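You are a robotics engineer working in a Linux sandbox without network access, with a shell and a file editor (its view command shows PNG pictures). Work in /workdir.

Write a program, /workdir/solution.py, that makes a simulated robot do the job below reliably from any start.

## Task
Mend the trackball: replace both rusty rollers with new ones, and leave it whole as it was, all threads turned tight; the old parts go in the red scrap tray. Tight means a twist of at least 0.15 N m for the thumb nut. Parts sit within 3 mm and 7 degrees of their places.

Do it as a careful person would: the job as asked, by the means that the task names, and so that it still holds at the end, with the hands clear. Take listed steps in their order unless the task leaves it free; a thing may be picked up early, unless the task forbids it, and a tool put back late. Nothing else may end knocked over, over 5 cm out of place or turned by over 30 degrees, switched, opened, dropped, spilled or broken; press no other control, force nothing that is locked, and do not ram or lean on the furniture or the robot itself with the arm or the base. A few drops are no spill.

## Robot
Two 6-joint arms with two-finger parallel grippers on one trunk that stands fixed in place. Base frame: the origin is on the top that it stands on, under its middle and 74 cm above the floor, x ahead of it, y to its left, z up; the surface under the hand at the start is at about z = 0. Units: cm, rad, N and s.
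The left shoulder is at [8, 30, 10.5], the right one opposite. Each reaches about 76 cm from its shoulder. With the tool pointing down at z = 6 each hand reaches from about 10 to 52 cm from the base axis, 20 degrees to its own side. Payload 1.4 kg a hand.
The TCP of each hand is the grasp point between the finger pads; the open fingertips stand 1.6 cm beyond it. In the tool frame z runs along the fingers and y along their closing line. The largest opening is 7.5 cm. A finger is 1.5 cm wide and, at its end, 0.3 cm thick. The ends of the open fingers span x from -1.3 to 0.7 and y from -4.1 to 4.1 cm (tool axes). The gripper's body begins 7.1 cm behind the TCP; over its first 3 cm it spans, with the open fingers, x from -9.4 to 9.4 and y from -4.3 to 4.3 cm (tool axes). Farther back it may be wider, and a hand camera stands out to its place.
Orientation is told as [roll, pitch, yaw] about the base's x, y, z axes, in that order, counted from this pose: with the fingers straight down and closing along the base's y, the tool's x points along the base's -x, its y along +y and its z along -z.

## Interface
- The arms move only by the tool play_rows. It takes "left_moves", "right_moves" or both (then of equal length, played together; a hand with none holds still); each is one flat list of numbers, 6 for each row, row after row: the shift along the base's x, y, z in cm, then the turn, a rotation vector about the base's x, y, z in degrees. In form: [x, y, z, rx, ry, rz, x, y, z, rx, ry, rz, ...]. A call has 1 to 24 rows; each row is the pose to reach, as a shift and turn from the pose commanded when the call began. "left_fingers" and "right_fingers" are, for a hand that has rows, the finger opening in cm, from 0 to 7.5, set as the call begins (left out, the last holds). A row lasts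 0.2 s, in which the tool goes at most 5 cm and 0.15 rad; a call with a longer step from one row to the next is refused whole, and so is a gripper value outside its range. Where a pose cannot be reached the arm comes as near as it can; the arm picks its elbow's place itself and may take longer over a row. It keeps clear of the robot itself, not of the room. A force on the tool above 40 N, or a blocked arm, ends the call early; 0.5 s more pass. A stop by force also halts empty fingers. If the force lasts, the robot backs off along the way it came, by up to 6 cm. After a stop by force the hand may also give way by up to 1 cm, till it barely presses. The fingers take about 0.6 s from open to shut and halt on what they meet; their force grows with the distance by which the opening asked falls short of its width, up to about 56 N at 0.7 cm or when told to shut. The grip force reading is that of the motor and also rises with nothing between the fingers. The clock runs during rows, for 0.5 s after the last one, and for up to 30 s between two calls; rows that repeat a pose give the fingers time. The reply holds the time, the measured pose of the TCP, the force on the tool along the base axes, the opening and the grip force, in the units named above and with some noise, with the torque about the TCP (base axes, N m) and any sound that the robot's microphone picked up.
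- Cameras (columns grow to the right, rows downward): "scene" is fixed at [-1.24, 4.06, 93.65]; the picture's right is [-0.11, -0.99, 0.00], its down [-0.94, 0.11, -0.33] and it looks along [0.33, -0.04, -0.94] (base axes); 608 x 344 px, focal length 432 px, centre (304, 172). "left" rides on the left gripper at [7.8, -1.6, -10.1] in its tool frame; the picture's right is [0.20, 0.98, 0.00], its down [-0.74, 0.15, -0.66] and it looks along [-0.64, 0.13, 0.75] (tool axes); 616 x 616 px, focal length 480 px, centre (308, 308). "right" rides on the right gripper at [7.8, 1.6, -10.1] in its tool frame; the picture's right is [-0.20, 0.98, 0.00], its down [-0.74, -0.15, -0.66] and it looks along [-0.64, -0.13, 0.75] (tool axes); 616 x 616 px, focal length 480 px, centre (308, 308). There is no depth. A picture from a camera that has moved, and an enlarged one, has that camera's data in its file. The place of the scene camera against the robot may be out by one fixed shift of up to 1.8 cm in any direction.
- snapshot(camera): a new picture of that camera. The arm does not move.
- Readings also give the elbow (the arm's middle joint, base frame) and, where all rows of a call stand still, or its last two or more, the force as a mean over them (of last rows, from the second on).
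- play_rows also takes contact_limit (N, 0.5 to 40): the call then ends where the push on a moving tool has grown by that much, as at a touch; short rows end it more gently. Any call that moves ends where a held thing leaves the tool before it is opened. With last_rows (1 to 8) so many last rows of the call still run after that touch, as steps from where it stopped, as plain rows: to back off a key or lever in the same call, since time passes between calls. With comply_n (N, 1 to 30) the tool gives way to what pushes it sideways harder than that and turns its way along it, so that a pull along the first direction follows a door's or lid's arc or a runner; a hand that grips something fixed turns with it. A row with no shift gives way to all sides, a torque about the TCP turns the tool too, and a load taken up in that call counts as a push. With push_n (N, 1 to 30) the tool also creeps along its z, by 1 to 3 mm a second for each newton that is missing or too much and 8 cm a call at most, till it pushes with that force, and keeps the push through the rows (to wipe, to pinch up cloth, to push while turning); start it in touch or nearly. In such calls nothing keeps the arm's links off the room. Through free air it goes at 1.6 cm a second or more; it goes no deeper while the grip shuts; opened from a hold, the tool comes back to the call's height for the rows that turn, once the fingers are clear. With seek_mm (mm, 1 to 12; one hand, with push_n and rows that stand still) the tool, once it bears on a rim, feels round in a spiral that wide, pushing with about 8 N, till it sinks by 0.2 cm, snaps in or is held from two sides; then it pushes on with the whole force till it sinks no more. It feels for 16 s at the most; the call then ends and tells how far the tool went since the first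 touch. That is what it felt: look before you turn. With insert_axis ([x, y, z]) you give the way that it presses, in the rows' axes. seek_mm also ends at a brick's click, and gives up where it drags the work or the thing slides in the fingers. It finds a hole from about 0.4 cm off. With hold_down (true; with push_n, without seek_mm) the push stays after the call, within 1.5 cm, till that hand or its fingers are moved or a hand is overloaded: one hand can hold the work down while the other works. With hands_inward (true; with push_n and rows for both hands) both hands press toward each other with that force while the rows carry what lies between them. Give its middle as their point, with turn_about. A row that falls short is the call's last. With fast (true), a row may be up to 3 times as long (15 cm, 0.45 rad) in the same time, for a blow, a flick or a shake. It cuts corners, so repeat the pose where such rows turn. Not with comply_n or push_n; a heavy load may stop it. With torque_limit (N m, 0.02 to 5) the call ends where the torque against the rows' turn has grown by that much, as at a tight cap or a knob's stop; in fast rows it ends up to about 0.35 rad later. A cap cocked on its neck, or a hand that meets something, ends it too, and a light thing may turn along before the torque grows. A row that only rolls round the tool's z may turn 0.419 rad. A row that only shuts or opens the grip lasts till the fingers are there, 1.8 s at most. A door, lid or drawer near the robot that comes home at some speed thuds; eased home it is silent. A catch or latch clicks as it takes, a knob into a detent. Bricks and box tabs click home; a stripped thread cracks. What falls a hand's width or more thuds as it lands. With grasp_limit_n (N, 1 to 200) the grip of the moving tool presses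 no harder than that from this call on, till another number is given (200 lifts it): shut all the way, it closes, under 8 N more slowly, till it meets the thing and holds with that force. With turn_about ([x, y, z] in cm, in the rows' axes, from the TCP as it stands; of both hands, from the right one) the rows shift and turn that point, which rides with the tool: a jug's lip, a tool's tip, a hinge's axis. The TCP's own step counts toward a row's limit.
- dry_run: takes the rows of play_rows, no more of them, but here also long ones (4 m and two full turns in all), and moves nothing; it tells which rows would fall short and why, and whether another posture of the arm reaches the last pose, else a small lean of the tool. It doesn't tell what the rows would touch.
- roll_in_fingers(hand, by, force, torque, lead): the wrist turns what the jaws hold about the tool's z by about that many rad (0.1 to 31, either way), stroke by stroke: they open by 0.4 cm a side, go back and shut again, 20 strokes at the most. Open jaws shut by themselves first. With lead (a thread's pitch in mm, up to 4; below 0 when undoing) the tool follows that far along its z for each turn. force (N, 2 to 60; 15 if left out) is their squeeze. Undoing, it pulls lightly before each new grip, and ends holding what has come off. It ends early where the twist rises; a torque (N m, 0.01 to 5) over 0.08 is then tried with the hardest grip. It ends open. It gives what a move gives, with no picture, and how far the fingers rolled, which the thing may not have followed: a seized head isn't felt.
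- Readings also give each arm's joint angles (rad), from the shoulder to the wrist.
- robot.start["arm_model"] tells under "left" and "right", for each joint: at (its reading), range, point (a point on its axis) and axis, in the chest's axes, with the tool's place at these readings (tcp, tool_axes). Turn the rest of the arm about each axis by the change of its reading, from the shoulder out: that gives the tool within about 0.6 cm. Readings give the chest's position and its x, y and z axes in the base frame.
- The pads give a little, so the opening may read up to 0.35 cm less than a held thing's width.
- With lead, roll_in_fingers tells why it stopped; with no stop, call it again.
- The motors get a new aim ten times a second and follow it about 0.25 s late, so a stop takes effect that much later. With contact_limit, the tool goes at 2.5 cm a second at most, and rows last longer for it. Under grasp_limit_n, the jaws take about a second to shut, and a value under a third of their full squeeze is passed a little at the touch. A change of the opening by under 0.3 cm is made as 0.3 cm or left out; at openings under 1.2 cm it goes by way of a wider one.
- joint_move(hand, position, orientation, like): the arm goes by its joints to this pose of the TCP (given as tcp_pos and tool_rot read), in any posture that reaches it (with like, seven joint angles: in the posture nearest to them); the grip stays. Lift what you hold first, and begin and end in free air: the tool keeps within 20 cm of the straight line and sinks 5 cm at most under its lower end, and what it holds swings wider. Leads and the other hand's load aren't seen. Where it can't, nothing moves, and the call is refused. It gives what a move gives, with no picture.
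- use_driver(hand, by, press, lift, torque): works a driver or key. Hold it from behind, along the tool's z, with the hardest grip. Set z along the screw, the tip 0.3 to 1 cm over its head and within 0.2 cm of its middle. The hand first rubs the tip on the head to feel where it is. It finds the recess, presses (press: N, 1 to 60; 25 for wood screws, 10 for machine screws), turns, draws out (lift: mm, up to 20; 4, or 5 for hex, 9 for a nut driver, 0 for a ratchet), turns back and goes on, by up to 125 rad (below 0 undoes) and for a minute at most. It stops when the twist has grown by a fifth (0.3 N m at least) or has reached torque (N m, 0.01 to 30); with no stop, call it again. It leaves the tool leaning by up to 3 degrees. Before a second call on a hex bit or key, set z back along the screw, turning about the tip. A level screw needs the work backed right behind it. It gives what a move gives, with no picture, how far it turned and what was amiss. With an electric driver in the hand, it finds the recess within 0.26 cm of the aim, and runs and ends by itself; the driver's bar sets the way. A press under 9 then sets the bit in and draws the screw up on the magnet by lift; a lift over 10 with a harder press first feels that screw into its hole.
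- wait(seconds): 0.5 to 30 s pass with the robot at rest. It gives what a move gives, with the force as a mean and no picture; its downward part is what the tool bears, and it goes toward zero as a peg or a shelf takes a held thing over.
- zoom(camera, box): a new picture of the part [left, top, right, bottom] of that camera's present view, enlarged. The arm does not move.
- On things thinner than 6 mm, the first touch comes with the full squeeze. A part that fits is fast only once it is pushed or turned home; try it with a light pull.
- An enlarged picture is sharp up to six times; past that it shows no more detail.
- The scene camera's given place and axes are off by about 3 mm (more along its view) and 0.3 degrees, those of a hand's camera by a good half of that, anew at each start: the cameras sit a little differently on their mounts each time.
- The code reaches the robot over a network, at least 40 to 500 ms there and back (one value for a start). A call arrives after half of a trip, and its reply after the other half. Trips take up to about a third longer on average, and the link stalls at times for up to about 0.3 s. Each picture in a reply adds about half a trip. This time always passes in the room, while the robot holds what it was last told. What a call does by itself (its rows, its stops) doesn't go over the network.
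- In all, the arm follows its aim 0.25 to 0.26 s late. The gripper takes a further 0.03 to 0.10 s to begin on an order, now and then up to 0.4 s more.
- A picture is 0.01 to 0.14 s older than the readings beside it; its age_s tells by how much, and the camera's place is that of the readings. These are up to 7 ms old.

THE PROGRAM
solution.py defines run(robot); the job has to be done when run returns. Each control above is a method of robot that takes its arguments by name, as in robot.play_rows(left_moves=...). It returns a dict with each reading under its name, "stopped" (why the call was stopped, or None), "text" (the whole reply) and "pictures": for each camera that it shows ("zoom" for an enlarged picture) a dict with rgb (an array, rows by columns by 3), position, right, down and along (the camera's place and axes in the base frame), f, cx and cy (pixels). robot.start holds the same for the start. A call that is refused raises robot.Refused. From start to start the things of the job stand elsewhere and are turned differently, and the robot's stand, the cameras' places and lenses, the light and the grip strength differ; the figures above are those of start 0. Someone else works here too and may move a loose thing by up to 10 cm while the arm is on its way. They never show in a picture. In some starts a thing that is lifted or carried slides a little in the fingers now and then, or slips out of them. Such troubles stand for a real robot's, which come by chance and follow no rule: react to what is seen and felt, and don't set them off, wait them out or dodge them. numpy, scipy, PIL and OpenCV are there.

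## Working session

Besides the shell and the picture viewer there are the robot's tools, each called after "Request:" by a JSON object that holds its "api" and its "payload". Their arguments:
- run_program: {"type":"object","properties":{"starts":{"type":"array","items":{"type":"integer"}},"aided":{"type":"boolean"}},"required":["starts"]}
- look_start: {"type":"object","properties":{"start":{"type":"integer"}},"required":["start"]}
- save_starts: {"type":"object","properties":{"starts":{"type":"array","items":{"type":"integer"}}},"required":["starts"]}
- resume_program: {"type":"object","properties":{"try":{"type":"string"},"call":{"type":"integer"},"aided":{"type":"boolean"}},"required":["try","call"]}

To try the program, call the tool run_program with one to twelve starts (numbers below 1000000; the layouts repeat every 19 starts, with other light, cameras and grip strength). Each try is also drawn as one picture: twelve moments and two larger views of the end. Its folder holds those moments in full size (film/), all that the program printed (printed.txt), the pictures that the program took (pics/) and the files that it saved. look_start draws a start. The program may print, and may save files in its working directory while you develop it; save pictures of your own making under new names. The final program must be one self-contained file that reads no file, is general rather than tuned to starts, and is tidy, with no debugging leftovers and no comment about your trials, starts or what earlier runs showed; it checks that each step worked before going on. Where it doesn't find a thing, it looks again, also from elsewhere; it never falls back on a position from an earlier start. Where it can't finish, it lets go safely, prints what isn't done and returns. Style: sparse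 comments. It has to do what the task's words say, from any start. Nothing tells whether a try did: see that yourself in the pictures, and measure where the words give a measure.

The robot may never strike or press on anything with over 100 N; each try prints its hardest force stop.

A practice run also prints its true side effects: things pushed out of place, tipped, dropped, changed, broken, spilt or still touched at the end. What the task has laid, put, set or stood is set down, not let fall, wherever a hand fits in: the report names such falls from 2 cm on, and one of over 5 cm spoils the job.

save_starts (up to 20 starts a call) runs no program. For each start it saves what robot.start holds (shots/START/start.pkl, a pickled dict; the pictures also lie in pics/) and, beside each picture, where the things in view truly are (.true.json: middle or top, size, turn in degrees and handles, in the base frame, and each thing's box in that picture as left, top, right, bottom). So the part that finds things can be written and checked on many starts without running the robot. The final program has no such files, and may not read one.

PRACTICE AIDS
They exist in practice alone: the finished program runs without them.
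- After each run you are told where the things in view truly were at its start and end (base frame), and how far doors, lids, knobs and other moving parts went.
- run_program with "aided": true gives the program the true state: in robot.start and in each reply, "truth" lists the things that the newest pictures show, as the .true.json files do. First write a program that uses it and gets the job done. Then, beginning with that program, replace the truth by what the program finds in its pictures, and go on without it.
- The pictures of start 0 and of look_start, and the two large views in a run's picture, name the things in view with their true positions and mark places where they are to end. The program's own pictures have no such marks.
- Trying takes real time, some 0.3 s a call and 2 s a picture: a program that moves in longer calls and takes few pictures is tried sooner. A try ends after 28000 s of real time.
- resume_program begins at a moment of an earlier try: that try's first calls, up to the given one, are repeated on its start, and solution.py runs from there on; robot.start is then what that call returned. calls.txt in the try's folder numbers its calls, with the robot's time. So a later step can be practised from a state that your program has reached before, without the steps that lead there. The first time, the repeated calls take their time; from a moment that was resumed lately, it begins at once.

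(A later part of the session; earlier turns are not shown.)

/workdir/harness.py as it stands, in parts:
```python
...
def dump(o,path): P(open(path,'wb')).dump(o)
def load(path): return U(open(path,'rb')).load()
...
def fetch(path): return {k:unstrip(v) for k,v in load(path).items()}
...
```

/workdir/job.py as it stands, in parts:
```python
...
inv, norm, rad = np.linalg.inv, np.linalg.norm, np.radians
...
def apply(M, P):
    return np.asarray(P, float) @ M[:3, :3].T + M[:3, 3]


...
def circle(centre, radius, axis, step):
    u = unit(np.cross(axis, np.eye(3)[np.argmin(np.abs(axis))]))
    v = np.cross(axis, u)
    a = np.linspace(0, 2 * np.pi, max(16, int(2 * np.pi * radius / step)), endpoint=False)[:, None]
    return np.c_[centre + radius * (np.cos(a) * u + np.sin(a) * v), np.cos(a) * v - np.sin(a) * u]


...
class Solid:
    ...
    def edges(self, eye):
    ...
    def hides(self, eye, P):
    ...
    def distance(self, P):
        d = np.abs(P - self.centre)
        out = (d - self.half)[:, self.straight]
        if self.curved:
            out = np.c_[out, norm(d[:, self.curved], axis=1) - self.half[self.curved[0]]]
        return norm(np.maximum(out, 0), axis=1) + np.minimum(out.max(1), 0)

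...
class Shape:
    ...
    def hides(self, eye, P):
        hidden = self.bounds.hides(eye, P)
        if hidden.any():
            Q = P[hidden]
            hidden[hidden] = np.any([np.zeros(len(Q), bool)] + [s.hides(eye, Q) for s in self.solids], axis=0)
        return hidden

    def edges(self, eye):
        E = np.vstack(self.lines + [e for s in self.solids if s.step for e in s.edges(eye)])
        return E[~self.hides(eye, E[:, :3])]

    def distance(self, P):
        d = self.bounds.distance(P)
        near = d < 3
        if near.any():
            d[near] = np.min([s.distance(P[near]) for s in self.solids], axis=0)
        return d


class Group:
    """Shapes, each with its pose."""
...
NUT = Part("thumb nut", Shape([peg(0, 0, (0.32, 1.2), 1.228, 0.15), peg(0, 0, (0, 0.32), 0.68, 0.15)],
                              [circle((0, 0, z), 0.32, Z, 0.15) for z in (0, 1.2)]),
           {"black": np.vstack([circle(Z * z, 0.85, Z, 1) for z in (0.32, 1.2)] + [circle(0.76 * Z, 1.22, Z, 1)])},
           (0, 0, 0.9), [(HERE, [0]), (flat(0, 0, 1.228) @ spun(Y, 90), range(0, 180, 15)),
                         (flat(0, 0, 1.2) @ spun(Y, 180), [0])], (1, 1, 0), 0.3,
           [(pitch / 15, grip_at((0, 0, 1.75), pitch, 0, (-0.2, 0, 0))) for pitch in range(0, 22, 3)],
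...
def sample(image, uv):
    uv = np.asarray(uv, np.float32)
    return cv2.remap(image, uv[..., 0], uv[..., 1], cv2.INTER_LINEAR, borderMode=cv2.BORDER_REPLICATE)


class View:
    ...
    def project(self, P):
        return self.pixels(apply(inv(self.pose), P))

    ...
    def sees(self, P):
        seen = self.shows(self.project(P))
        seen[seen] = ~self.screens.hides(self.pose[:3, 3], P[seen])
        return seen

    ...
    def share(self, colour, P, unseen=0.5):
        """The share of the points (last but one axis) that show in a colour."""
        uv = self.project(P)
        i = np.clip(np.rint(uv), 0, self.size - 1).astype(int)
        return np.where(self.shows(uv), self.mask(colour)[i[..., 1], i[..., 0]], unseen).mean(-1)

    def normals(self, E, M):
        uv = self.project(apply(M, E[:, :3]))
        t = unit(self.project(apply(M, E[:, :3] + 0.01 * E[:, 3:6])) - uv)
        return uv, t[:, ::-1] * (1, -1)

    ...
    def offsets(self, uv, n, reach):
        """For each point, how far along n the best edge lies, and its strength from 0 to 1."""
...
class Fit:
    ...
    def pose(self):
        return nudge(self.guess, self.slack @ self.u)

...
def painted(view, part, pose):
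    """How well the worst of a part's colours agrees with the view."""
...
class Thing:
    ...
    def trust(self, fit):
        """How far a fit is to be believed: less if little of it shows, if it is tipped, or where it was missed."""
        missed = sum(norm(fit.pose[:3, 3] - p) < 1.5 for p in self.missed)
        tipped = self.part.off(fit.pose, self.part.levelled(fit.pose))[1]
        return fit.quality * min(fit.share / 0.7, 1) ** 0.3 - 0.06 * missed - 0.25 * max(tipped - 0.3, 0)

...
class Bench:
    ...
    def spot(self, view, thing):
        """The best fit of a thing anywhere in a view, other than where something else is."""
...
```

```bash
cd /workdir && sed -n 271,520p src/f_job.py; cat t20.py; cat harness.py; cat exp.py
```

```text
        if fit:
            nut.pose = raised(nut.pose, fit.pose[2, 3] - nut.pose[2, 3])
        else:
            self.locate(nut)
        if not nut.seated:
            raise Mishap("a nut is not on its stud")
        return nut.pose[2, 3] - LID_Z

    def wind_back(self, nut, held, yaw, measure=False):
        """Opens the fingers and takes them back round a nut for the next stroke."""
        self.wind(nut, held, yaw, 0, 2, opening=NUT.opening, grasp_limit_n=200)
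        for arm in self.arms:
            arm.allow(0.015, 0.004, play=True)
        if measure:
            self.gauge(nut)
        else:
            self.look(needed=True)
        self.arm.settle(nut.pose @ flat(0, 0, 0, yaw) @ inv(held), 0.1, 3)
        return nut.pose[2, 3] - LID_Z

    def wind(self, nut, held, end, lead=0.0, pause=0, step=0.42, **options):
        """Turns the hand about a nut's axis to a yaw, rising by the lead. Gives the angle turned."""
        arm = self.arm
        start, path = arm.yaw_at(nut.pose), [arm.q]
        for yaw in np.linspace(start, end, int(abs(end - start) / step) + 2)[1:]:
            pose = raised(nut.pose, (yaw - start) * lead) @ flat(0, 0, 0, yaw)
            path.append(arm.invert(pose @ inv(held), path[-1], arm.true))
        if any(q is None for q in path):
            raise Mishap("a nut can't be turned from here")
        arm.follow(path[:1] * pause + path[1:], learn=False, fast=step > 0.15, **options)
        turned = arm.yaw_at(nut.pose) - start
        nut.pose = raised(nut.pose, turned * lead)
        return turned

    def stud_from_hand(self, nut):
        view = self.arm.look()
        view.screens = Group(self.loose() + AROUND + [(NUT.shape, raised(nut.pose, h)) for h in (0, 0.5)])
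        fit = Fit([view], Group(self.case(nut)), HERE, np.r_[[0.2] * 3, [0.015] * 3]).search()
        return apply(inv(self.arm.tool) @ fit.pose, nut.pose[:3, 3])

    def is_free(self, nut):
        """Pulls lightly on a gripped nut, by stages, and sees whether the case stays behind."""
        arm = self.arm
        start, before = arm.tool, self.stud_from_hand(nut)
        for rise in (0.3, 0.7):
            for _ in range(3):
                if gap(arm.tool, start)[2] < rise:
                    arm.send([arm.aim + arm.line(raised(arm.tool, 0.35))[-1] - arm.q])
            if gap(arm.tool, start)[2] < 0.6 * rise or self.stud_from_hand(nut)[2] - before[2] < 0.6 * rise:
                arm.slide(start, learn=False)
                return False
        return True

    def unscrew(self, nut):
        held, low, high = self.reach_nut(nut)
        counted = max(nut.pose[2, 3] - LID_Z, 0)
        for count in range(24):
            height = self.wind_back(nut, held, low, True)
            grasp = inv(self.arm.tool) @ nut.pose @ flat(0, 0, 0, low)
            counted += LEAD * self.wind(nut, held, high, LEAD, 2, opening=1.6 if counted < 0.07 or height < 0.05 else 2.0)
            if max(nut.pose[2, 3] - LID_Z, counted) > THREAD - 0.08 and self.is_free(nut):
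                self.arm.grip(0, NUT.force)
                return self.lift(nut, self.arm.tool @ frame(grasp[:3, 3] * (1, 0, 1), held[:3, :3]))
        raise Mishap("a nut does not come off")

    def remove_nut(self, nut):
        self.find(nut)
        if nut.seated:
            self.unscrew(nut)
        if self.load is nut or np.abs(nut.pose[:2, 3]).max() < HALF + 2:
            self.set_aside(nut)

    def start_nut(self, nut, stud):
        """Presses a nut on its stud and turns it till a light pull shows that the thread has caught."""
        top = raised(stud, THREAD)
        self.hold(nut, [(0, top)], self.strokes(stud))
        arm = self.arm
        for offset in ((0, 0), (0.1, 0), (-0.05, 0.09), (-0.05, -0.09)):
            low, high = self.span(arm, self.held, stud)
            start = top @ flat(*offset, 0, high)
            self.line_up(start, NUT.stops)
            self.descend(start @ inv(self.held), 0, 0.04)
            arm.slide(raised(start @ inv(self.held), -0.4), learn=False)
            nut.pose, nut.seated, self.load = top @ flat(*offset, -0.4), True, None
            self.wind(nut, self.held, low, LEAD, step=0.14)
            nut.pose = raised(top, (low - high) * LEAD)
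            arm.slide(nut.pose @ flat(*offset, 0, low) @ inv(self.held), learn=False)
            if not self.is_free(nut):
                arm.grip(NUT.opening)
                return
            self.lift(nut, arm.tool @ self.held)
        raise Mishap("a nut does not catch its thread")

    def twist_home(self, nut, held, end):
        """Turns a gripped nut on in small steps. True once it steadily takes the wanted twist."""
        arm, twists = self.arm, [0.0, 0.0]
        for yaw in np.arange(arm.yaw_at(nut.pose) - 0.08, end, -0.08):
            self.wind(nut, held, yaw)
            twists.append(arm.reply[arm.hand + "_ft_torque"][2])
            if np.median(twists[-3:]) > np.interp(np.sum(np.greater(twists, 0.2)), (3, 13), TIGHT):
                return True
            if len(twists) > 7 and max(twists[-4:]) < 0.14:
                break
        return False

    def tighten(self, nut):
        """Runs a nut down till it takes the wanted twist twice, the second time at once from a fresh grip."""
        counted, met = nut.pose, False
        held, low, high = self.reach_nut(nut, 0.25)
        arm, nut.pose = self.arm, counted
        for _ in range(24):
            nut.pose = raised(nut.pose, max(LID_Z - nut.pose[2, 3], 0))
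            start = min(high, max(arm.yaw_at(nut.pose), low + 1.0)) if met else high
            if self.wind_back(nut, held, start) > 0.04 + (high - low) * LEAD and not met:
                self.wind(nut, held, low, LEAD, 2, opening=2.0)
                continue
            arm.grip(0)
            if not met:
                self.wind(nut, held, low + 0.3, LEAD, step=0.08, torque_limit=0.12)
            met, again = self.twist_home(nut, held, low), met
            arm.grip(0)
            if met and again and start - arm.yaw_at(nut.pose) < 0.5:
                arm.grip(NUT.opening)
                arm.slide(raised(arm.tool, 2.5), 0.8)
                if self.gauge(nut) > 0.25:
                    raise Mishap("a nut jams above the cover")
                return
        raise Mishap("a nut does not run down its thread")

    def fit_nut(self, nut, stud):
        self.find(nut)
        for _ in range(5):
            if nut.fallen:
                self.set_aside(nut)
        if nut.fallen:
            raise Mishap("a fallen nut can't be stood upright")
        if not nut.seated:
            self.start_nut(nut, next(M for M in [stud] + STUDS if not any(other.at(M) for other in self.nuts)))
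        self.tighten(nut)

    # ------------------------------------------------------------ the whole

    def unload(self):
        """Sets the load down without relying on how it sits in the hand."""
        arm, thing = self.arm, self.load
        choice = self.stance(arm, thing, self.held, self.spots(thing))
        if choice:
            self.travel(arm.above(choice[1] @ choice[2] @ inv(self.held), thing.part.rise))
        skin = apply(arm.tool @ self.held, thing.part.shape.skin)
        arm.slide(raised(arm.tool, 0.2 - np.min(skin[:, 2] - self.height(skin))), 0.4, contact_limit=12)
        thing.pose, thing.lost, self.load = arm.tool @ self.held, True, None

    def recover(self, keep=True):
        """Lets go of what is not properly held and draws the hand back."""
        arm, thing = self.arm, self.load
        if thing:
            try:
                self.check_load()
            except Mishap:
                keep = False
            if arm.width < 0.6 * thing.part.width:
                thing.lost, self.load = True, None
        if self.load and not keep:
            self.draw_back()
            self.unload()
        if not self.load and arm.width < 7:
            arm.grip(arm.width + 1.2)
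        self.draw_back()

    def draw_back(self):
        arm = self.arm
        arm.follow(blend(arm.q, arm.lifted(arm.q, min(arm.tool[2, 3] + 3, 12)), 0.03))

    def attempt(self, step, *things):
        """Does a step, beginning it again after a mishap. False if it can't be done."""
        for tries in range(8):
            for arm in self.arms:
                arm.allow(0.08, 0.003)
            try:
                if tries and self.arm:
                    self.recover(keep=tries % 3 > 0)
                step(*things)
                return True
            except (Mishap, self.robot.Refused) as mishap:
                print(f"Mishap: {mishap}")
        return False

    def prepare(self):
        for arm in self.arms:
            arm.find_mount(self.robot.start["pictures"][arm.hand])
            arm.follow(blend(arm.q, arm.parked))

    def check_scrap(self, roller):
        if roller is not self.load:
            self.inspect(roller)
        self.scrap(roller)

    def stand_clear(self):
        if self.arm:
            self.recover(keep=False)
        self.rest()

    def steps(self):
        """The steps, each with what it gets done."""
        yield "making ready", self.prepare
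        yield "finding the trackball", self.find_board
        yield "finding the tray and the new rollers", self.hunt, self.tray, *self.new
        for thing in [self.tray] + self.new:
            yield "finding the tray and the new rollers", self.inspect, thing
        for nut in self.nuts[::-1]:
            yield "taking the nuts off", self.remove_nut, nut
        yield "taking the cover off", self.set_aside, self.cover
        yield "taking the ball out", self.seat, self.ball, BALL_REST
        for roller in self.rusty:
            yield "scrapping the rusty rollers", self.scrap, roller
        for _ in SEATS:
            yield "fitting the new rollers", self.fit_roller
        yield "putting the ball back", self.fit_ball
        yield "putting the cover back", self.seat, self.cover, HERE
        for nut, stud in zip(self.nuts, STUDS):
            yield "turning the nuts on tight", self.fit_nut, nut, stud
        for roller in self.rusty:
            yield "checking the scrap tray", self.check_scrap, roller


def run(robot):
    job = Job(robot)
    steps = list(job.steps())
    while steps and job.attempt(*steps[0][1:]):
        steps.pop(0)
    undone = list(dict.fromkeys(step[0] for step in steps))
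    if not job.attempt(job.stand_clear):
        undone.append("moving the hands clear")
    print("Not done: " + "; ".join(undone) if undone else "The trackball is mended.")
from harness import *
from job import *
import glob,re
for run,lo,truth in (('039_start46',100,None),('041_start52',138,(9.1,-8.3)),('040_start48',110,(2.7,-8)),('040_start55',108,(-0.4,-8.6)),('040_start53',105,(-2.9,-13.5)),('040_start39',108,(4.2,-8.2))):
    n,(k,j)=load('runs/%s/cp_07.pkl'%run); [t.__dict__.setdefault('fallen',False) for t in j.things]
    nut=j.nuts[1]; nut.lost=True; nut.missed=[]; out=[]
    for f in sorted(glob.glob('runs/%s/k*_spot*.pkl'%run)):
        c=int(os.path.basename(f)[1:5])
        if not lo<=c<lo+60 or len(out)>=12: continue
        t0=time.time(); o=j.spot(fetch(f)['view'],nut)
        out.append('%d:%s'%(c,o and '%.2f(%.1f %.1f %.1f t%.0f)'%(nut.trust(o),*apply(o.pose,0.76*Z),np.degrees(np.arccos(np.clip(o.pose[2,2],-1,1))))))
    print(run,truth,'%.1fs'%(time.time()-t0),' '.join(out))
import pickle, numpy as np, cv2, os, sys, time, io, functools
import job, dv
np.set_printoptions(precision=2,suppress=True,linewidth=170)
class Rec:
    """Wraps the robot: counts calls, keeps replies."""
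    def __init__(s,robot,n=0):
        s.r=robot; s.start=robot.start; s.Refused=robot.Refused; s.n=n; s.log=[]; s.t=0
    def __getattr__(s,name):
        f=getattr(s.r,name)
        def call(**kw):
            s.n+=1
            r=f(**kw); s.t=r.get('time',s.t)
            s.log.append((s.n,name,kw,{k:v for k,v in r.items() if k!='pictures'}))
            ex=[l for l in r['text'].split('\n') if not l.startswith(('left_','right_','chest','time','stops so far')) and 'allow a turn' not in l]
            if name not in('snapshot','zoom') and (ex or r['stopped']): say('!!',name,r['stopped'],' | '.join(ex)[:300])
            return r
        return call
REC=[None]; LOG=[None]
def say(*a):
    if LOG[0] is None: LOG[0]=open('trace.txt','a',buffering=1)
    print('#%d'%(REC[0].n if REC[0] else 0),*a,file=LOG[0])
def named():
    out={}
    for k,v in vars(job).items():
        if isinstance(v,job.Part): out[k]=v; out[k+'.shape']=v.shape
        elif isinstance(v,job.Shape): out[k]=v
    for k in ('CRADLES','INSIDE'):
        for i,x in enumerate(getattr(job,k)): out['%s%d'%(k,i)]=x[0]
    out['IDLER0']=job.IDLER[0]
    return out
class P(pickle.Pickler):
    def persistent_id(s,o):
        if isinstance(o,Rec): return 'robot'
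        if isinstance(o,(job.Part,job.Shape)):
            for k,v in named().items():
                if v is o: return k
class U(pickle.Unpickler):
    def persistent_load(s,k): return REC[0] if k=='robot' else named()[k]
def dump(o,path): P(open(path,'wb')).dump(o)
def load(path): return U(open(path,'rb')).load()
SEQ=[0]
def keep(tag,**things):
    def strip(v):
        if isinstance(v,job.View):
            return dict(view=1,png=cv2.imencode('.png',v.rgb)[1],f=v.f,middle=v.middle,pose=v.pose.copy(),free=cv2.imencode('.png',v.free)[1],screens=[(s,M) for s,M,_ in v.screens.items])
        if isinstance(v,(list,tuple)): return [strip(x) for x in v]
        return v
    dump({k:strip(v) for k,v in things.items()},'k%04d_%s.pkl'%(REC[0].n,tag))
def unstrip(v):
    if isinstance(v,dict) and 'png' in v:
        P=v['pose']; w=job.View(dict(rgb=cv2.imdecode(v['png'],-1),f=v['f'],cx=v['middle'][0]+.5,cy=v['middle'][1]+.5,position=P[:3,3],right=P[:3,0],down=P[:3,1],along=P[:3,2]))
        w.free=cv2.imdecode(v['free'],-1); w.screens=job.Group(v['screens']); return w
    if isinstance(v,list): return [unstrip(x) for x in v]
    return v
def fetch(path): return {k:unstrip(v) for k,v in load(path).items()}
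def checkpoint(name,state):
    dump((REC[0].n,state),'cp_%s.pkl'%name); say('CHECKPOINT',name,'t=%.0f'%REC[0].t)
def restore(path,robot):
    REC[0]=Rec(robot); n,state=load(path); REC[0].n=n; [t.__dict__.setdefault('fallen',False) for t in state[1].things]; return state
D=np.r_[1,1,1,57.3,57.3,57.3]
def fmt(v): return '['+' '.join('%.2f'%x if i<3 else '%.1f'%x for i,x in enumerate(v))+']'
def where(M): return '(%.2f %.2f %.2f y%.0f)'%(*M[:3,3],np.degrees(job.heading(M[:3,0])))
def tool(M): return '(%.2f %.2f %.2f y%.0f l%.0f)'%(*M[:3,3],np.degrees(job.wrap(job.facing(M))),np.degrees(np.arccos(min(1,-M[2,2]))))
def ft(a): return 'F%s T%s w%.2f g%.0f'%(a.reply[a.hand+'_wrist_force'],a.reply[a.hand+'_ft_torque'],a.width,a.reply[a.hand+'_gripper_force'])
LAST={}
def hook(cls,name):
    def deco(g):
        f=getattr(cls,name)
        @functools.wraps(f)
        def w(*a,**k): return g(f,*a,**k)
        setattr(cls,name,w)
    return deco
def instrument():
    J,A=job.Job,job.Arm
    @hook(A,'sight')
    def _(f,a,view,shape,*r):
        t=a.tool; o=f(a,view,shape,*r); LAST['sight']=(LAST.get('sight','')+' ar ' if r[0] else 'case ')+('%.2f/%d'%(o.quality,o.count)+fmt(job.gap(a.tool,t)*D) if o else '-'); LAST['view']=view; return o
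    @hook(A,'settle')
    def _(f,a,goal,*r):
        n=REC[0].n; e0=job.gap(goal,a.tool); o=f(a,goal,*r); say('   settle z%.2f'%goal[2,3],fmt(e0[:3]),'->',fmt(o*D),'n%d'%(REC[0].n-n),ft(a)); return o
    @hook(A,'grip')
    def _(f,a,*r):
        o=f(a,*r); say('   grip',r,tool(a.tool),ft(a)); return o
    @hook(J,'travel')
    def _(f,j,*r):
        t=REC[0].t; f(j,*r); say('  travel',j.arm.hand,tool(j.arm.tool),'%.1fs'%(REC[0].t-t))
    @hook(J,'peer')
    def _(f,j,*r,**k):
        v=f(j,*r,**k); say('  peer',r,LAST.get('sight') if v else None)
        if v: keep('peer',view=v,items=j.case()+job.AROUND)
        return v
    @hook(J,'spot')
    def _(f,j,view,t):
        t0=time.process_time(); o=f(j,view,t); say('  spot',t.part.name,o and ('%.2f/%.2f'%(o.quality,o.share),where(o.pose)),'%.1fs'%(time.process_time()-t0))
        SEQ[0]+=1; keep('spot%03d'%SEQ[0],view=view,items=[(t.part.shape,o.pose)] if o else []); return o
    @hook(job,'detect')
    def _(f,view,part,*r):
        o=f(view,part,*r)
        if part is job.WHOLE:
            say('  board',[('%.2f/%.2f'%(x.quality,x.share),fmt(job.gap(x.pose,job.HERE)*D)) for x in o]); keep('board',view=view,items=[(job.Group([(job.BASE,job.HERE),(job.COVER.shape,job.HERE)]),x.pose) for x in o[:1]])
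        return o
    @hook(J,'scene_views')
    def _(f,j):
        t0=time.process_time(); o=f(j); P=job.View(j.robot.start['pictures']['scene']).pose
        say('  scene shift',fmt(job.gap(o[0].pose,j.arm.stand@P)*D),'origin in base',job.inv(j.arm.stand)[:3,3],'by scene',(P@job.inv(o[0].pose))[:3,3],'%.1fs'%(time.process_time()-t0)); return o
    @hook(J,'locate')
    def _(f,j,t,*r):
        M=t.pose; o=None
        try: o=f(j,t,*r); return o
        finally:
            say('  locate',t.part.name,o and '%.2f/%.2f'%(o.quality,o.share),o and fmt(job.gap(o.pose,M)*D),where(t.pose),'seated'*t.seated,LAST['sight'])
            keep('locate',view=LAST['view'],items=[(t.part.shape,o.pose if o else M)]+j.case(t)+job.AROUND)
    @hook(J,'check_load')
    def _(f,j,*r,**k):
        H=j.held; o=None; t=j.load
        try: o=f(j,*r,**k); return o
        finally:
            say('  load',t.part.name,o and '%.2f/%.2f'%(o.quality,o.share),fmt(job.gap(j.held,H)*D),where(t.pose),'w%.2f'%j.arm.width,LAST['sight'])
            keep('load',view=LAST['view'],items=[(t.part.shape,t.pose)]+j.case(t)+job.AROUND)
    @hook(J,'gauge')
    def _(f,j,t):
        z=t.pose[2,3]-job.LID_Z; o=None
        try: o=f(j,t); return o
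        finally:
            say('  gauge %.3f ->'%z,o and '%.3f'%o,LAST['sight']); keep('gauge',view=LAST['view'],items=[(t.part.shape,t.pose)]+j.case(t)+job.AROUND)
    @hook(J,'wind')
    def _(f,j,nut,held,end,*r,**k):
        o=f(j,nut,held,end,*r,**k)
        if (r or k) and k.get('opening',0)<3: say('   wind %.2f'%o,fmt(job.gap(j.arm.tool@held,nut.pose@job.flat(0,0,0,end))*D),ft(j.arm))
        return o
    @hook(J,'stud_from_hand')
    def _(f,j,nut):
        o=f(j,nut); say('   stud',o,tool(j.arm.tool),ft(j.arm)); return o
    @hook(J,'twist_home')
    def _(f,j,*r):
        n=len(REC[0].log); o=f(j,*r); say('   twist_home',o,[l[3][j.arm.hand+'_ft_torque'][2] for l in REC[0].log[n:]],tool(j.arm.tool),ft(j.arm)); return o
    @hook(J,'recover')
    def _(f,j,**k):
        say('RECOVER',k); f(j,**k)
    def pr(*a): say('MISHAP',*a); print('#%d'%REC[0].n,*a)
    job.print=pr
def drive(robot,resume=None,until=None,after=None):
    instrument(); t0=time.time()
    if isinstance(resume,list):
        def when(p):
            d,c=p.split('/'); return [float(l.split('t=')[1]) for l in open('/workdir/runs/%s/trace.txt'%d) if 'CHECKPOINT '+c[3:-4]+' ' in l][0]
        resume=min(resume,key=lambda p:abs(when(p)-robot.start['time'])); print(resume)
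    if resume: k0,j=restore('/workdir/runs/'+resume,robot)
    else: REC[0]=Rec(robot); j=job.Job(REC[0]); k0=0
    try:
        for k,(name,step,*things) in enumerate(j.steps()):
            if k<k0: continue
            checkpoint('%02d'%k,(k,j))
            if k==until: break
            say('STEP',k,name)
            if not j.attempt(step,*things): print('GAVE UP',name); say('GAVE UP'); break
        else: checkpoint('%02d'%(k+1),(k+1,j))
        if after: after(j)
        elif until is None: j.attempt(j.stand_clear)
    except Exception:
        import traceback; print(traceback.format_exc()[-300:]); say(traceback.format_exc())
    print('end step',k,'calls',REC[0].n,'sim %.0f wall %.0f cpu %.0f'%(REC[0].t,time.time()-t0,time.process_time()))
    pickle.dump(REC[0].log,open('log.pkl','wb'))
from harness import *
from job import *
def survey(j):
    say('FOUND',[(t.part.name,apply(inv(j.arm.stand),t.pose[:3,3])) for t in j.new+[j.tray]])
    for t in j.new+[j.tray]:
        j.attempt(lambda:(j.hunt(t),j.inspect(t)))
    print([np.round(apply(inv(j.arms[0].stand),t.pose[:3,3]),1).tolist() for t in j.new+[j.tray]])

def dropper(plans):
    """plans: part name -> fraction of the way at which it is let fall (once)."""
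    orig=Arm.follow; trav=Job.travel; st={'on':None}
    def travel(j,*r):
        if j.load and j.load.part.name in plans and not st.get('done'):
            st['on']=plans[j.load.part.name]
        try: trav(j,*r)
        finally: st['on']=None
    def follow(a,path,learn=True,**o):
        if st['on'] is None: return orig(a,path,learn,**o)
        P=np.array([a.true(q)[0][:3,3] for q in path]); s=np.r_[0,np.cumsum(norm(np.diff(P[:,:2],axis=0),axis=1))]
        if s[-1]<5: return orig(a,path,learn,**o)
        k=int(np.searchsorted(s,st['on']*s[-1])); st['on']=None; st['done']=True
        orig(a,path[:k],False); w=a.width
        say('DROP at',tool(a.tool))
        a.send([a.aim+(path[k]-path[k-1])*0.5*(i+1) for i in range(3)],w+0.7)
        a.send([a.aim]*4,0)
        return False
    Arm.follow=follow; Job.travel=travel
def droptest(robot,cases):
    def when(p):
        d,c=p.split('/'); return [float(l.split('t=')[1]) for l in open('/workdir/runs/%s/trace.txt'%d) if 'CHECKPOINT '+c[3:-4]+' ' in l][0]
    p=min(cases,key=lambda p:abs(when(p)-robot.start['time']))
    dropper(cases[p][0]); drive(robot,resume=p,until=cases[p][1])
def overtwist(j):
    nut=j.nuts[1]; held,low,high=j.reach_nut(nut,0.2); j.wind_back(nut,held,high); j.arm.grip(0); out=[]
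    for yaw in np.arange(high-0.08,high-2,-0.08):
        j.wind(nut,held,yaw); out.append(j.arm.reply[j.arm.hand+'_ft_torque'][2])
    print(out,j.arm.reply['text'][-200:]); j.arm.grip(0); j.arm.grip(3.7); j.draw_back(); j.rest()
def nutdrop(robot):
    rng=np.random.default_rng(int(abs(robot.start['left_tcp_pos'][0]*1e3+robot.start['right_tcp_pos'][2]*1e5)))
    f=rng.uniform(0.15,0.9); dropper({'thumb nut':f})
    def after(j):
        r=robot.snapshot(camera=j.arm.hand); r2=robot.snapshot(camera='scene')
        print('f %.2f'%f,{(tuple(t['centre']),t['tilt']) for t in r['truth']+r2['truth'] if t['name']=='thumb nut'},where(j.nuts[1].pose),j.nuts[1].lost)
    drive(robot,until=7,after=after)
def nutdrop_full(robot):
    rng=np.random.default_rng(int(abs(robot.start['left_tcp_pos'][0]*1e3+robot.start['right_tcp_pos'][2]*1e5)))
    f=rng.uniform(0.15,0.9); dropper({'thumb nut':f})
    drive(robot)
```

```bash
cd /workdir && cat > t21.py <<'EOF'
from harness import *
from job import *
import job, glob,re
rows=[]
for run,lo,truth in (('039_start46',100,None),('041_start52',138,(9.1,-8.3)),('040_start48',110,(2.7,-8)),('040_start55',108,(-0.4,-8.6)),('040_start53',105,(-2.9,-13.5)),('040_start39',108,(4.2,-8.2))):
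    n,(k,j)=load('runs/%s/cp_07.pkl'%run); [t.__dict__.setdefault('fallen',False) for t in j.things]
    nut=j.nuts[1]; nut.lost=True; nut.missed=[]; cnt=0
    print(run,truth)
    for f in sorted(glob.glob('runs/%s/k*_spot*.pkl'%run)):
        c=int(os.path.basename(f)[1:5])
        if not lo<=c<lo+60 or cnt>=12: continue
        cnt+=1; v=fetch(f)['view']; got=[]
        lk=j.likeliest; j.likeliest=lambda t,fits:(got.extend(fits),lk(t,fits))[1]
        o=j.spot(v,nut); del j.likeliest
        seen=[]
        for o in sorted(got,key=lambda o:-nut.trust(o)):
            p=apply(o.pose,0.76*Z)
            if any(norm(p-s)<0.8 for s in seen) or nut.trust(o)<0.5: continue
            seen.append(p)
            P=apply(o.pose,NUT.shape.skin); d=v.screens.distance(P)
            print('  %d tr%.2f q%.2f sh%.2f n%d paint%.2f dmin%.2f sunk%.2f (%.1f %.1f %.1f t%.0f) dist%.0f'%(c,nut.trust(o),o.quality,o.share,o.count,painted(v,NUT,o.pose),d.min(),np.mean(d<-0.24),*p,np.degrees(np.arccos(np.clip(o.pose[2,2],-1,1))),norm(p-v.pose[:3,3])))
EOF
time python t21.py
```

```text
039_start46 None
  110 tr0.62 q0.62 sh0.97 n112 paint1.00 dmin0.03 sunk0.00 (1.5 -13.5 2.6 t90) dist25
  112 tr0.60 q0.60 sh1.00 n123 paint1.00 dmin0.23 sunk0.00 (1.4 -13.5 2.8 t91) dist23
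  114 tr0.72 q0.72 sh0.95 n99 paint1.00 dmin-0.00 sunk0.00 (1.5 -13.5 2.6 t91) dist25
  121 tr0.83 q0.83 sh0.79 n81 paint1.00 dmin-0.24 sunk0.01 (-5.1 5.0 7.2 t6) dist93
  121 tr0.71 q0.71 sh0.98 n130 paint1.00 dmin0.04 sunk0.00 (1.6 -13.6 2.6 t92) dist100
  121 tr0.52 q0.52 sh0.86 n127 paint0.92 dmin-0.07 sunk0.00 (1.7 -13.9 1.9 t178) dist100
041_start52 (9.1, -8.3)
  143 tr0.68 q0.68 sh0.70 n83 paint1.00 dmin0.08 sunk0.00 (9.0 -8.3 2.6 t90) dist26
  145 tr0.57 q0.57 sh0.93 n138 paint1.00 dmin0.28 sunk0.00 (8.9 -8.4 2.9 t87) dist25
  147 tr0.75 q0.75 sh1.00 n108 paint1.00 dmin0.15 sunk0.00 (9.0 -8.3 2.7 t91) dist24
  154 tr0.64 q0.64 sh1.00 n146 paint1.00 dmin0.18 sunk0.00 (9.0 -8.4 2.7 t90) dist102
  154 tr0.74 q0.74 sh0.92 n96 paint1.00 dmin-0.23 sunk0.00 (-5.0 5.0 7.2 t4) dist95
  154 tr0.69 q0.70 sh0.67 n127 paint1.00 dmin-0.01 sunk0.00 (-3.0 -6.0 2.7 t90) dist99
  154 tr0.66 q0.72 sh0.52 n77 paint0.59 dmin-0.48 sunk0.04 (-13.9 -22.6 2.6 t83) dist99
  154 tr0.71 q0.71 sh0.91 n95 paint1.00 dmin-0.22 sunk0.00 (-5.0 5.0 7.1 t4) dist95
  154 tr0.65 q0.65 sh1.00 n154 paint1.00 dmin0.07 sunk0.00 (9.1 -8.4 2.6 t90) dist102
  154 tr0.56 q0.56 sh1.00 n167 paint0.97 dmin0.05 sunk0.00 (-3.3 -6.9 2.6 t90) dist99
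  154 tr0.72 q0.72 sh0.91 n94 paint1.00 dmin-0.23 sunk0.00 (-5.0 5.0 7.1 t4) dist95
  154 tr0.54 q0.58 sh0.56 n59 paint0.69 dmin-0.16 sunk0.00 (-1.5 34.3 2.1 t1) dist108
  154 tr0.70 q0.70 sh0.94 n97 paint1.00 dmin-0.21 sunk0.00 (-5.0 5.0 7.2 t4) dist95
  154 tr0.54 q0.54 sh1.00 n141 paint1.00 dmin0.07 sunk0.00 (2.3 35.4 2.7 t92) dist109
  156 tr0.55 q0.55 sh0.95 n118 paint0.92 dmin-0.05 sunk0.00 (11.5 -30.9 2.5 t88) dist24
  159 tr0.69 q0.85 sh0.55 n69 paint0.88 dmin-0.15 sunk0.00 (14.8 -28.5 2.3 t41) dist29
  159 tr0.59 q0.59 sh0.99 n154 paint0.84 dmin-0.03 sunk0.00 (8.2 -30.2 2.8 t88) dist24
  159 tr0.56 q0.56 sh1.00 n124 paint1.00 dmin0.25 sunk0.00 (9.6 -31.0 3.1 t88) dist25
040_start48 (2.7, -8)
  115 tr0.61 q0.67 sh0.65 n70 paint1.00 dmin-0.37 sunk0.09 (2.9 -8.2 2.0 t29) dist23
  118 tr0.59 q0.59 sh1.00 n124 paint1.00 dmin0.03 sunk0.00 (7.9 -31.0 2.7 t99) dist18
  118 tr0.55 q0.64 sh0.75 n92 paint1.00 dmin-0.46 sunk0.04 (13.9 -28.7 2.1 t53) dist21
  118 tr0.55 q0.55 sh0.82 n104 paint1.00 dmin0.01 sunk0.00 (9.6 -31.0 2.6 t99) dist19
040_start55 (-0.4, -8.6)
  113 tr0.63 q0.63 sh0.90 n112 paint1.00 dmin-0.05 sunk0.00 (1.3 -7.8 3.1 t105) dist23
  113 tr0.53 q0.55 sh0.92 n95 paint1.00 dmin-0.32 sunk0.03 (-0.3 -8.8 2.0 t22) dist24
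  124 tr0.62 q0.62 sh0.94 n140 paint1.00 dmin-0.14 sunk0.00 (5.5 -7.4 2.5 t98) dist101
  124 tr0.60 q0.60 sh0.91 n94 paint0.95 dmin-0.03 sunk0.00 (-0.5 -8.7 2.2 t5) dist100
040_start53 (-2.9, -13.5)
  111 tr0.75 q0.75 sh1.00 n151 paint1.00 dmin0.09 sunk0.00 (-2.8 -13.4 1.9 t179) dist25
  114 tr0.53 q0.53 sh1.00 n124 paint0.96 dmin0.11 sunk0.00 (11.4 -31.0 2.7 t95) dist19
  114 tr0.52 q0.52 sh1.00 n124 paint1.00 dmin0.10 sunk0.00 (6.9 -31.0 2.7 t95) dist17
  117 tr0.54 q0.54 sh1.00 n123 paint1.00 dmin0.15 sunk0.00 (11.3 -31.1 2.8 t95) dist22
  117 tr0.53 q0.53 sh0.96 n119 paint1.00 dmin-0.01 sunk0.00 (8.2 -31.1 2.6 t94) dist21
  119 tr0.58 q0.58 sh0.70 n88 paint1.00 dmin-0.36 sunk0.01 (6.9 -1.2 2.6 t89) dist41
  128 tr0.73 q0.73 sh1.00 n151 paint1.00 dmin0.06 sunk0.00 (-2.9 -13.5 1.9 t180) dist130
  128 tr0.54 q0.54 sh0.85 n107 paint0.74 dmin-0.25 sunk0.01 (-2.1 -6.9 3.0 t90) dist129
  128 tr0.52 q0.52 sh0.81 n123 paint0.71 dmin-0.26 sunk0.01 (1.9 -6.9 2.5 t90) dist131
040_start39 (4.2, -8.2)
  114 tr0.62 q0.62 sh1.00 n104 paint1.00 dmin0.10 sunk0.00 (4.2 -8.2 2.3 t1) dist24
  127 tr0.71 q0.79 sh0.47 n59 paint0.25 dmin-0.18 sunk0.00 (-0.5 -23.5 2.4 t90) dist26
  132 tr0.70 q0.73 sh0.60 n62 paint1.00 dmin-0.07 sunk0.00 (4.3 -8.2 2.1 t1) dist23
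  143 tr0.70 q0.79 sh0.47 n58 paint0.25 dmin-0.20 sunk0.00 (-0.6 -22.5 2.4 t90) dist25
  148 tr0.70 q0.73 sh0.60 n62 paint1.00 dmin0.01 sunk0.00 (4.3 -8.2 2.2 t1) dist23
  164 tr0.73 q0.76 sh0.61 n63 paint1.00 dmin-0.08 sunk0.00 (4.3 -8.2 2.1 t1) dist23
  166 tr0.72 q0.75 sh0.61 n87 paint0.38 dmin-0.18 sunk0.00 (3.4 -5.9 2.9 t78) dist22
  166 tr0.58 q0.58 sh1.00 n103 paint1.00 dmin0.14 sunk0.00 (4.2 -8.2 2.3 t2) dist22
real	1m33.764s
user	1m31.752s
sys	0m1.387s
```

```bash
cd /workdir && cat > t22.py <<'EOF'
from harness import *
from job import *
import job, glob,re
tiles=[]; data=[]
for run,lo,truth in (('039_start46',100,(1.5,-13.5)),('041_start52',138,(9.1,-8.3)),('040_start48',110,(2.7,-8)),('040_start55',108,(-0.4,-8.6)),('040_start53',105,(-2.9,-13.5)),('040_start39',108,(4.2,-8.2))):
    n,(k,j)=load('runs/%s/cp_07.pkl'%run); [t.__dict__.setdefault('fallen',False) for t in j.things]
    nut=j.nuts[1]; nut.lost=True; nut.missed=[]; cnt=0
    for f in sorted(glob.glob('runs/%s/k*_spot*.pkl'%run)):
        c=int(os.path.basename(f)[1:5])
        if not lo<=c<lo+60 or cnt>=12: continue
        cnt+=1; v=fetch(f)['view']; got=[]
        lk=j.likeliest; j.likeliest=lambda t,fits:(got.extend(fits),lk(t,fits))[1]
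        o=j.spot(v,nut); del j.likeliest
        seen=[]
        for o in sorted(got,key=lambda o:-nut.trust(o)):
            p=apply(o.pose,0.76*Z)
            if any(norm(p-s)<0.8 for s in seen) or nut.trust(o)<0.5 or norm(p-(-5,5,7))<1: continue
            seen.append(p)
            good=norm(p[:2]-truth)<0.6
            data.append((f,o.pose,good,nut.trust(o),[(s,M) for s,M,_ in v.screens.items]))
            uv=v.project(p); r=3.0*v.f/norm(p-v.pose[:3,3]); s=75/r
            A=np.array([[s,0,75-s*uv[0]],[0,s,75-s*uv[1]]])
            t=cv2.warpAffine((np.sqrt(v.rgb/255.)*255).astype(np.uint8),A,(150,150))
            E=v.project(apply(o.pose,v.edges(NUT.shape,o.pose)[:,:3]))[::3]
            for e in E@A[:,:2].T+A[:,2]: cv2.circle(t,tuple(int(x) for x in e),0,(0,255,0) if good else (255,255,0),-1)
            cv2.putText(t,'%d %.2f'%(len(data)-1,nut.trust(o)),(2,12),0,0.4,(255,255,255))
            tiles.append(t)
dump(data,'v/nutfinds.pkl')
while len(tiles)%8: tiles.append(np.zeros_like(tiles[0]))
cv2.imwrite('v/a.png',np.vstack([np.hstack(tiles[i:i+8]) for i in range(0,len(tiles),8)])[...,::-1])
EOF
time python t22.py
```

```text
real	1m35.946s
user	1m33.665s
sys	0m0.973s
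```

View /workdir/v/a.png

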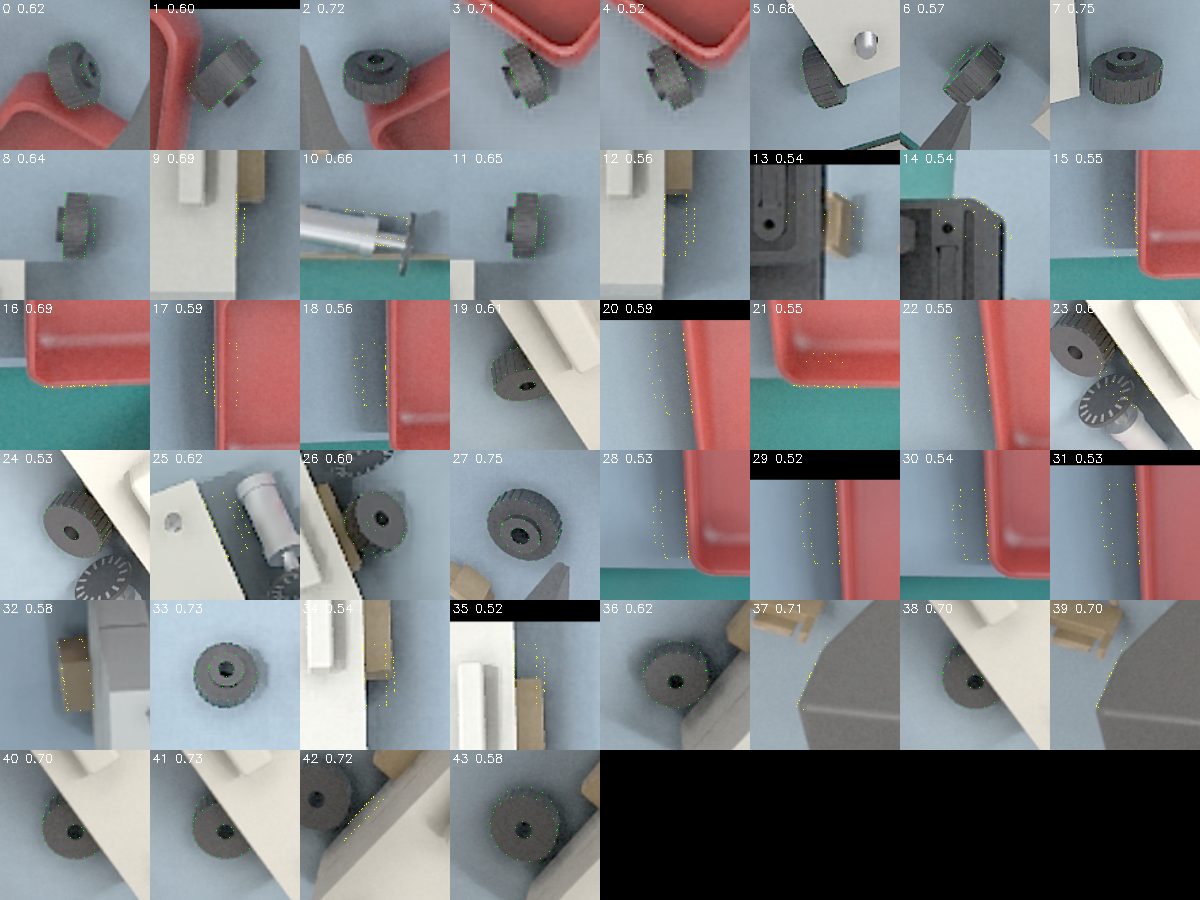

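```bash
cd /workdir && cat > t23.py <<'EOF'
from harness import *
from job import *
import scipy.linalg as sl
data=load('v/nutfinds.pkl')
for i,(f,M,good,tr,scr) in enumerate(data):
    v=fetch(f)['view']; v.screens=Group(scr)
    E=v.edges(NUT.shape,M); uv,n=v.normals(E,M); d,w=v.offsets(uv,n,2); q=w*np.exp(-0.5*(d/1.2)**2)
    ev=sl.eigh((n*q[:,None]).T@n,n.T@n)[0]
    ev2=np.linalg.eigvalsh((n*q[:,None]).T@n/len(n)*2)
    P=NUT.paints['black']; P=apply(M,P[~NUT.shape.hides(apply(inv(M),v.pose[:3,3]),P)]); P=P[v.sees(P)]
    c=2*np.log(sample(v.tone,v.project(P)[None])[0]); c=np.median(c,0)
    print(i,'GOOD' if good else '    ','%.2f'%tr,ev,ev2,'r-b %.2f g %.2f'%(c[0]-c[2],c[1]),'bare %.2f'%v.share('bare',P))
EOF
python t23.py
```

```text
0 GOOD 0.62 [0.58 0.66] [0.47 0.75] r-b -0.22 g 3.57 bare 0.12
1 GOOD 0.60 [0.56 0.61] [0.18 1.03] r-b -0.12 g 3.84 bare 0.33
2 GOOD 0.72 [0.69 0.74] [0.63 0.8 ] r-b -0.25 g 3.33 bare 0.04
3 GOOD 0.71 [0.71 0.72] [0.19 1.23] r-b -0.07 g 3.87 bare 0.24
4 GOOD 0.52 [0.48 0.54] [0.47 0.54] r-b 0.07 g 3.81 bare 0.29
5 GOOD 0.68 [0.63 0.78] [0.49 0.87] r-b -0.08 g 3.54 bare 0.19
6 GOOD 0.57 [0.56 0.59] [0.12 1.01] r-b -0.13 g 3.73 bare 0.40
7 GOOD 0.75 [0.72 0.76] [0.55 0.94] r-b -0.22 g 3.39 bare 0.04
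8 GOOD 0.64 [0.64 0.65] [0.13 1.15] r-b -0.11 g 3.78 bare 0.25
9      0.69 [0.26 0.71] [0.02 1.36] r-b -0.03 g 4.49 bare 0.00
10      0.66 [0.41 0.72] [0.05 1.36] r-b -0.33 g 4.32 bare 0.55
11 GOOD 0.65 [0.64 0.69] [0.13 1.16] r-b -0.16 g 3.76 bare 0.24
12      0.56 [0.34 0.58] [0.06 1.05] r-b -0.30 g 4.02 bare 0.38
13      0.54 [0.46 0.67] [0.43 0.7 ] r-b 0.12 g 4.02 bare 0.19
14      0.54 [0.41 0.56] [0.14 0.93] r-b -0.12 g 3.78 bare 0.16
15      0.55 [0.46 0.57] [0.16 0.94] r-b 0.20 g 4.01 bare 0.20
16      0.69 [0.59 0.86] [0.07 1.63] r-b 0.15 g 4.29 bare 0.06
17      0.59 [0.15 0.64] [0.03 1.15] r-b 0.10 g 3.79 bare 0.00
18      0.56 [0.17 0.62] [0.05 1.07] r-b 0.01 g 3.85 bare 0.29
19 GOOD 0.61 [0.61 0.76] [0.47 0.87] r-b 0.07 g 3.70 bare 0.00
20      0.59 [0.14 0.66] [0.04 1.13] r-b 0.52 g 3.87 bare 0.33
21      0.55 [0.35 0.64] [0.03 1.23] r-b 0.11 g 4.32 bare 0.00
22      0.55 [0.1  0.63] [0.04 1.03] r-b 0.52 g 3.91 bare 0.42
23      0.63 [0.38 0.68] [0.12 1.15] r-b 0.13 g 4.58 bare 0.00
24 GOOD 0.53 [0.5  0.65] [0.49 0.66] r-b 0.00 g 4.02 bare 0.00
25      0.62 [0.36 0.65] [0.08 1.15] r-b -0.01 g 4.58 bare 0.19
26 GOOD 0.60 [0.55 0.65] [0.5  0.71] r-b -0.08 g 3.76 bare 0.09
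27 GOOD 0.75 [0.73 0.77] [0.72 0.78] r-b -0.13 g 3.61 bare 0.05
28      0.53 [0.22 0.58] [0.06 0.99] r-b 0.31 g 3.78 bare 0.33
29      0.52 [0.05 0.59] [0.01 1.02] r-b 0.41 g 3.61 bare 0.33
30      0.54 [0.09 0.62] [0.03 1.06] r-b 0.38 g 3.71 bare 0.33
31      0.53 [0.06 0.61] [0.02 1.04] r-b 0.45 g 3.51 bare 0.33
32      0.58 [0.48 0.63] [0.17 1.03] r-b 0.27 g 4.01 bare 0.00
33 GOOD 0.73 [0.72 0.76] [0.69 0.78] r-b -0.11 g 4.08 bare 0.17
34      0.54 [0.32 0.62] [0.06 1.11] r-b 0.32 g 4.42 bare 0.16
35      0.52 [0.18 0.55] [0.03 1.01] r-b 0.14 g 4.42 bare 0.29
36 GOOD 0.62 [0.58 0.66] [0.61 0.63] r-b -0.09 g 3.47 bare 0.00
37      0.71 [0.33 0.78] [0.02 1.5 ] r-b -0.16 g 4.44 bare 1.00
38 GOOD 0.70 [0.69 0.78] [0.61 0.85] r-b 0.03 g 3.65 bare 0.07
39      0.70 [0.55 0.8 ] [0.04 1.54] r-b -0.15 g 4.34 bare 1.00
40 GOOD 0.70 [0.69 0.76] [0.6  0.84] r-b 0.03 g 3.63 bare 0.00
41 GOOD 0.73 [0.71 0.83] [0.66 0.87] r-b 0.03 g 3.68 bare 0.07
42      0.72 [0.32 0.77] [0.04 1.44] r-b 0.10 g 4.20 bare 0.00
43 GOOD 0.58 [0.57 0.59] [0.54 0.63] r-b 0.08 g 3.37 bare 0.00
```

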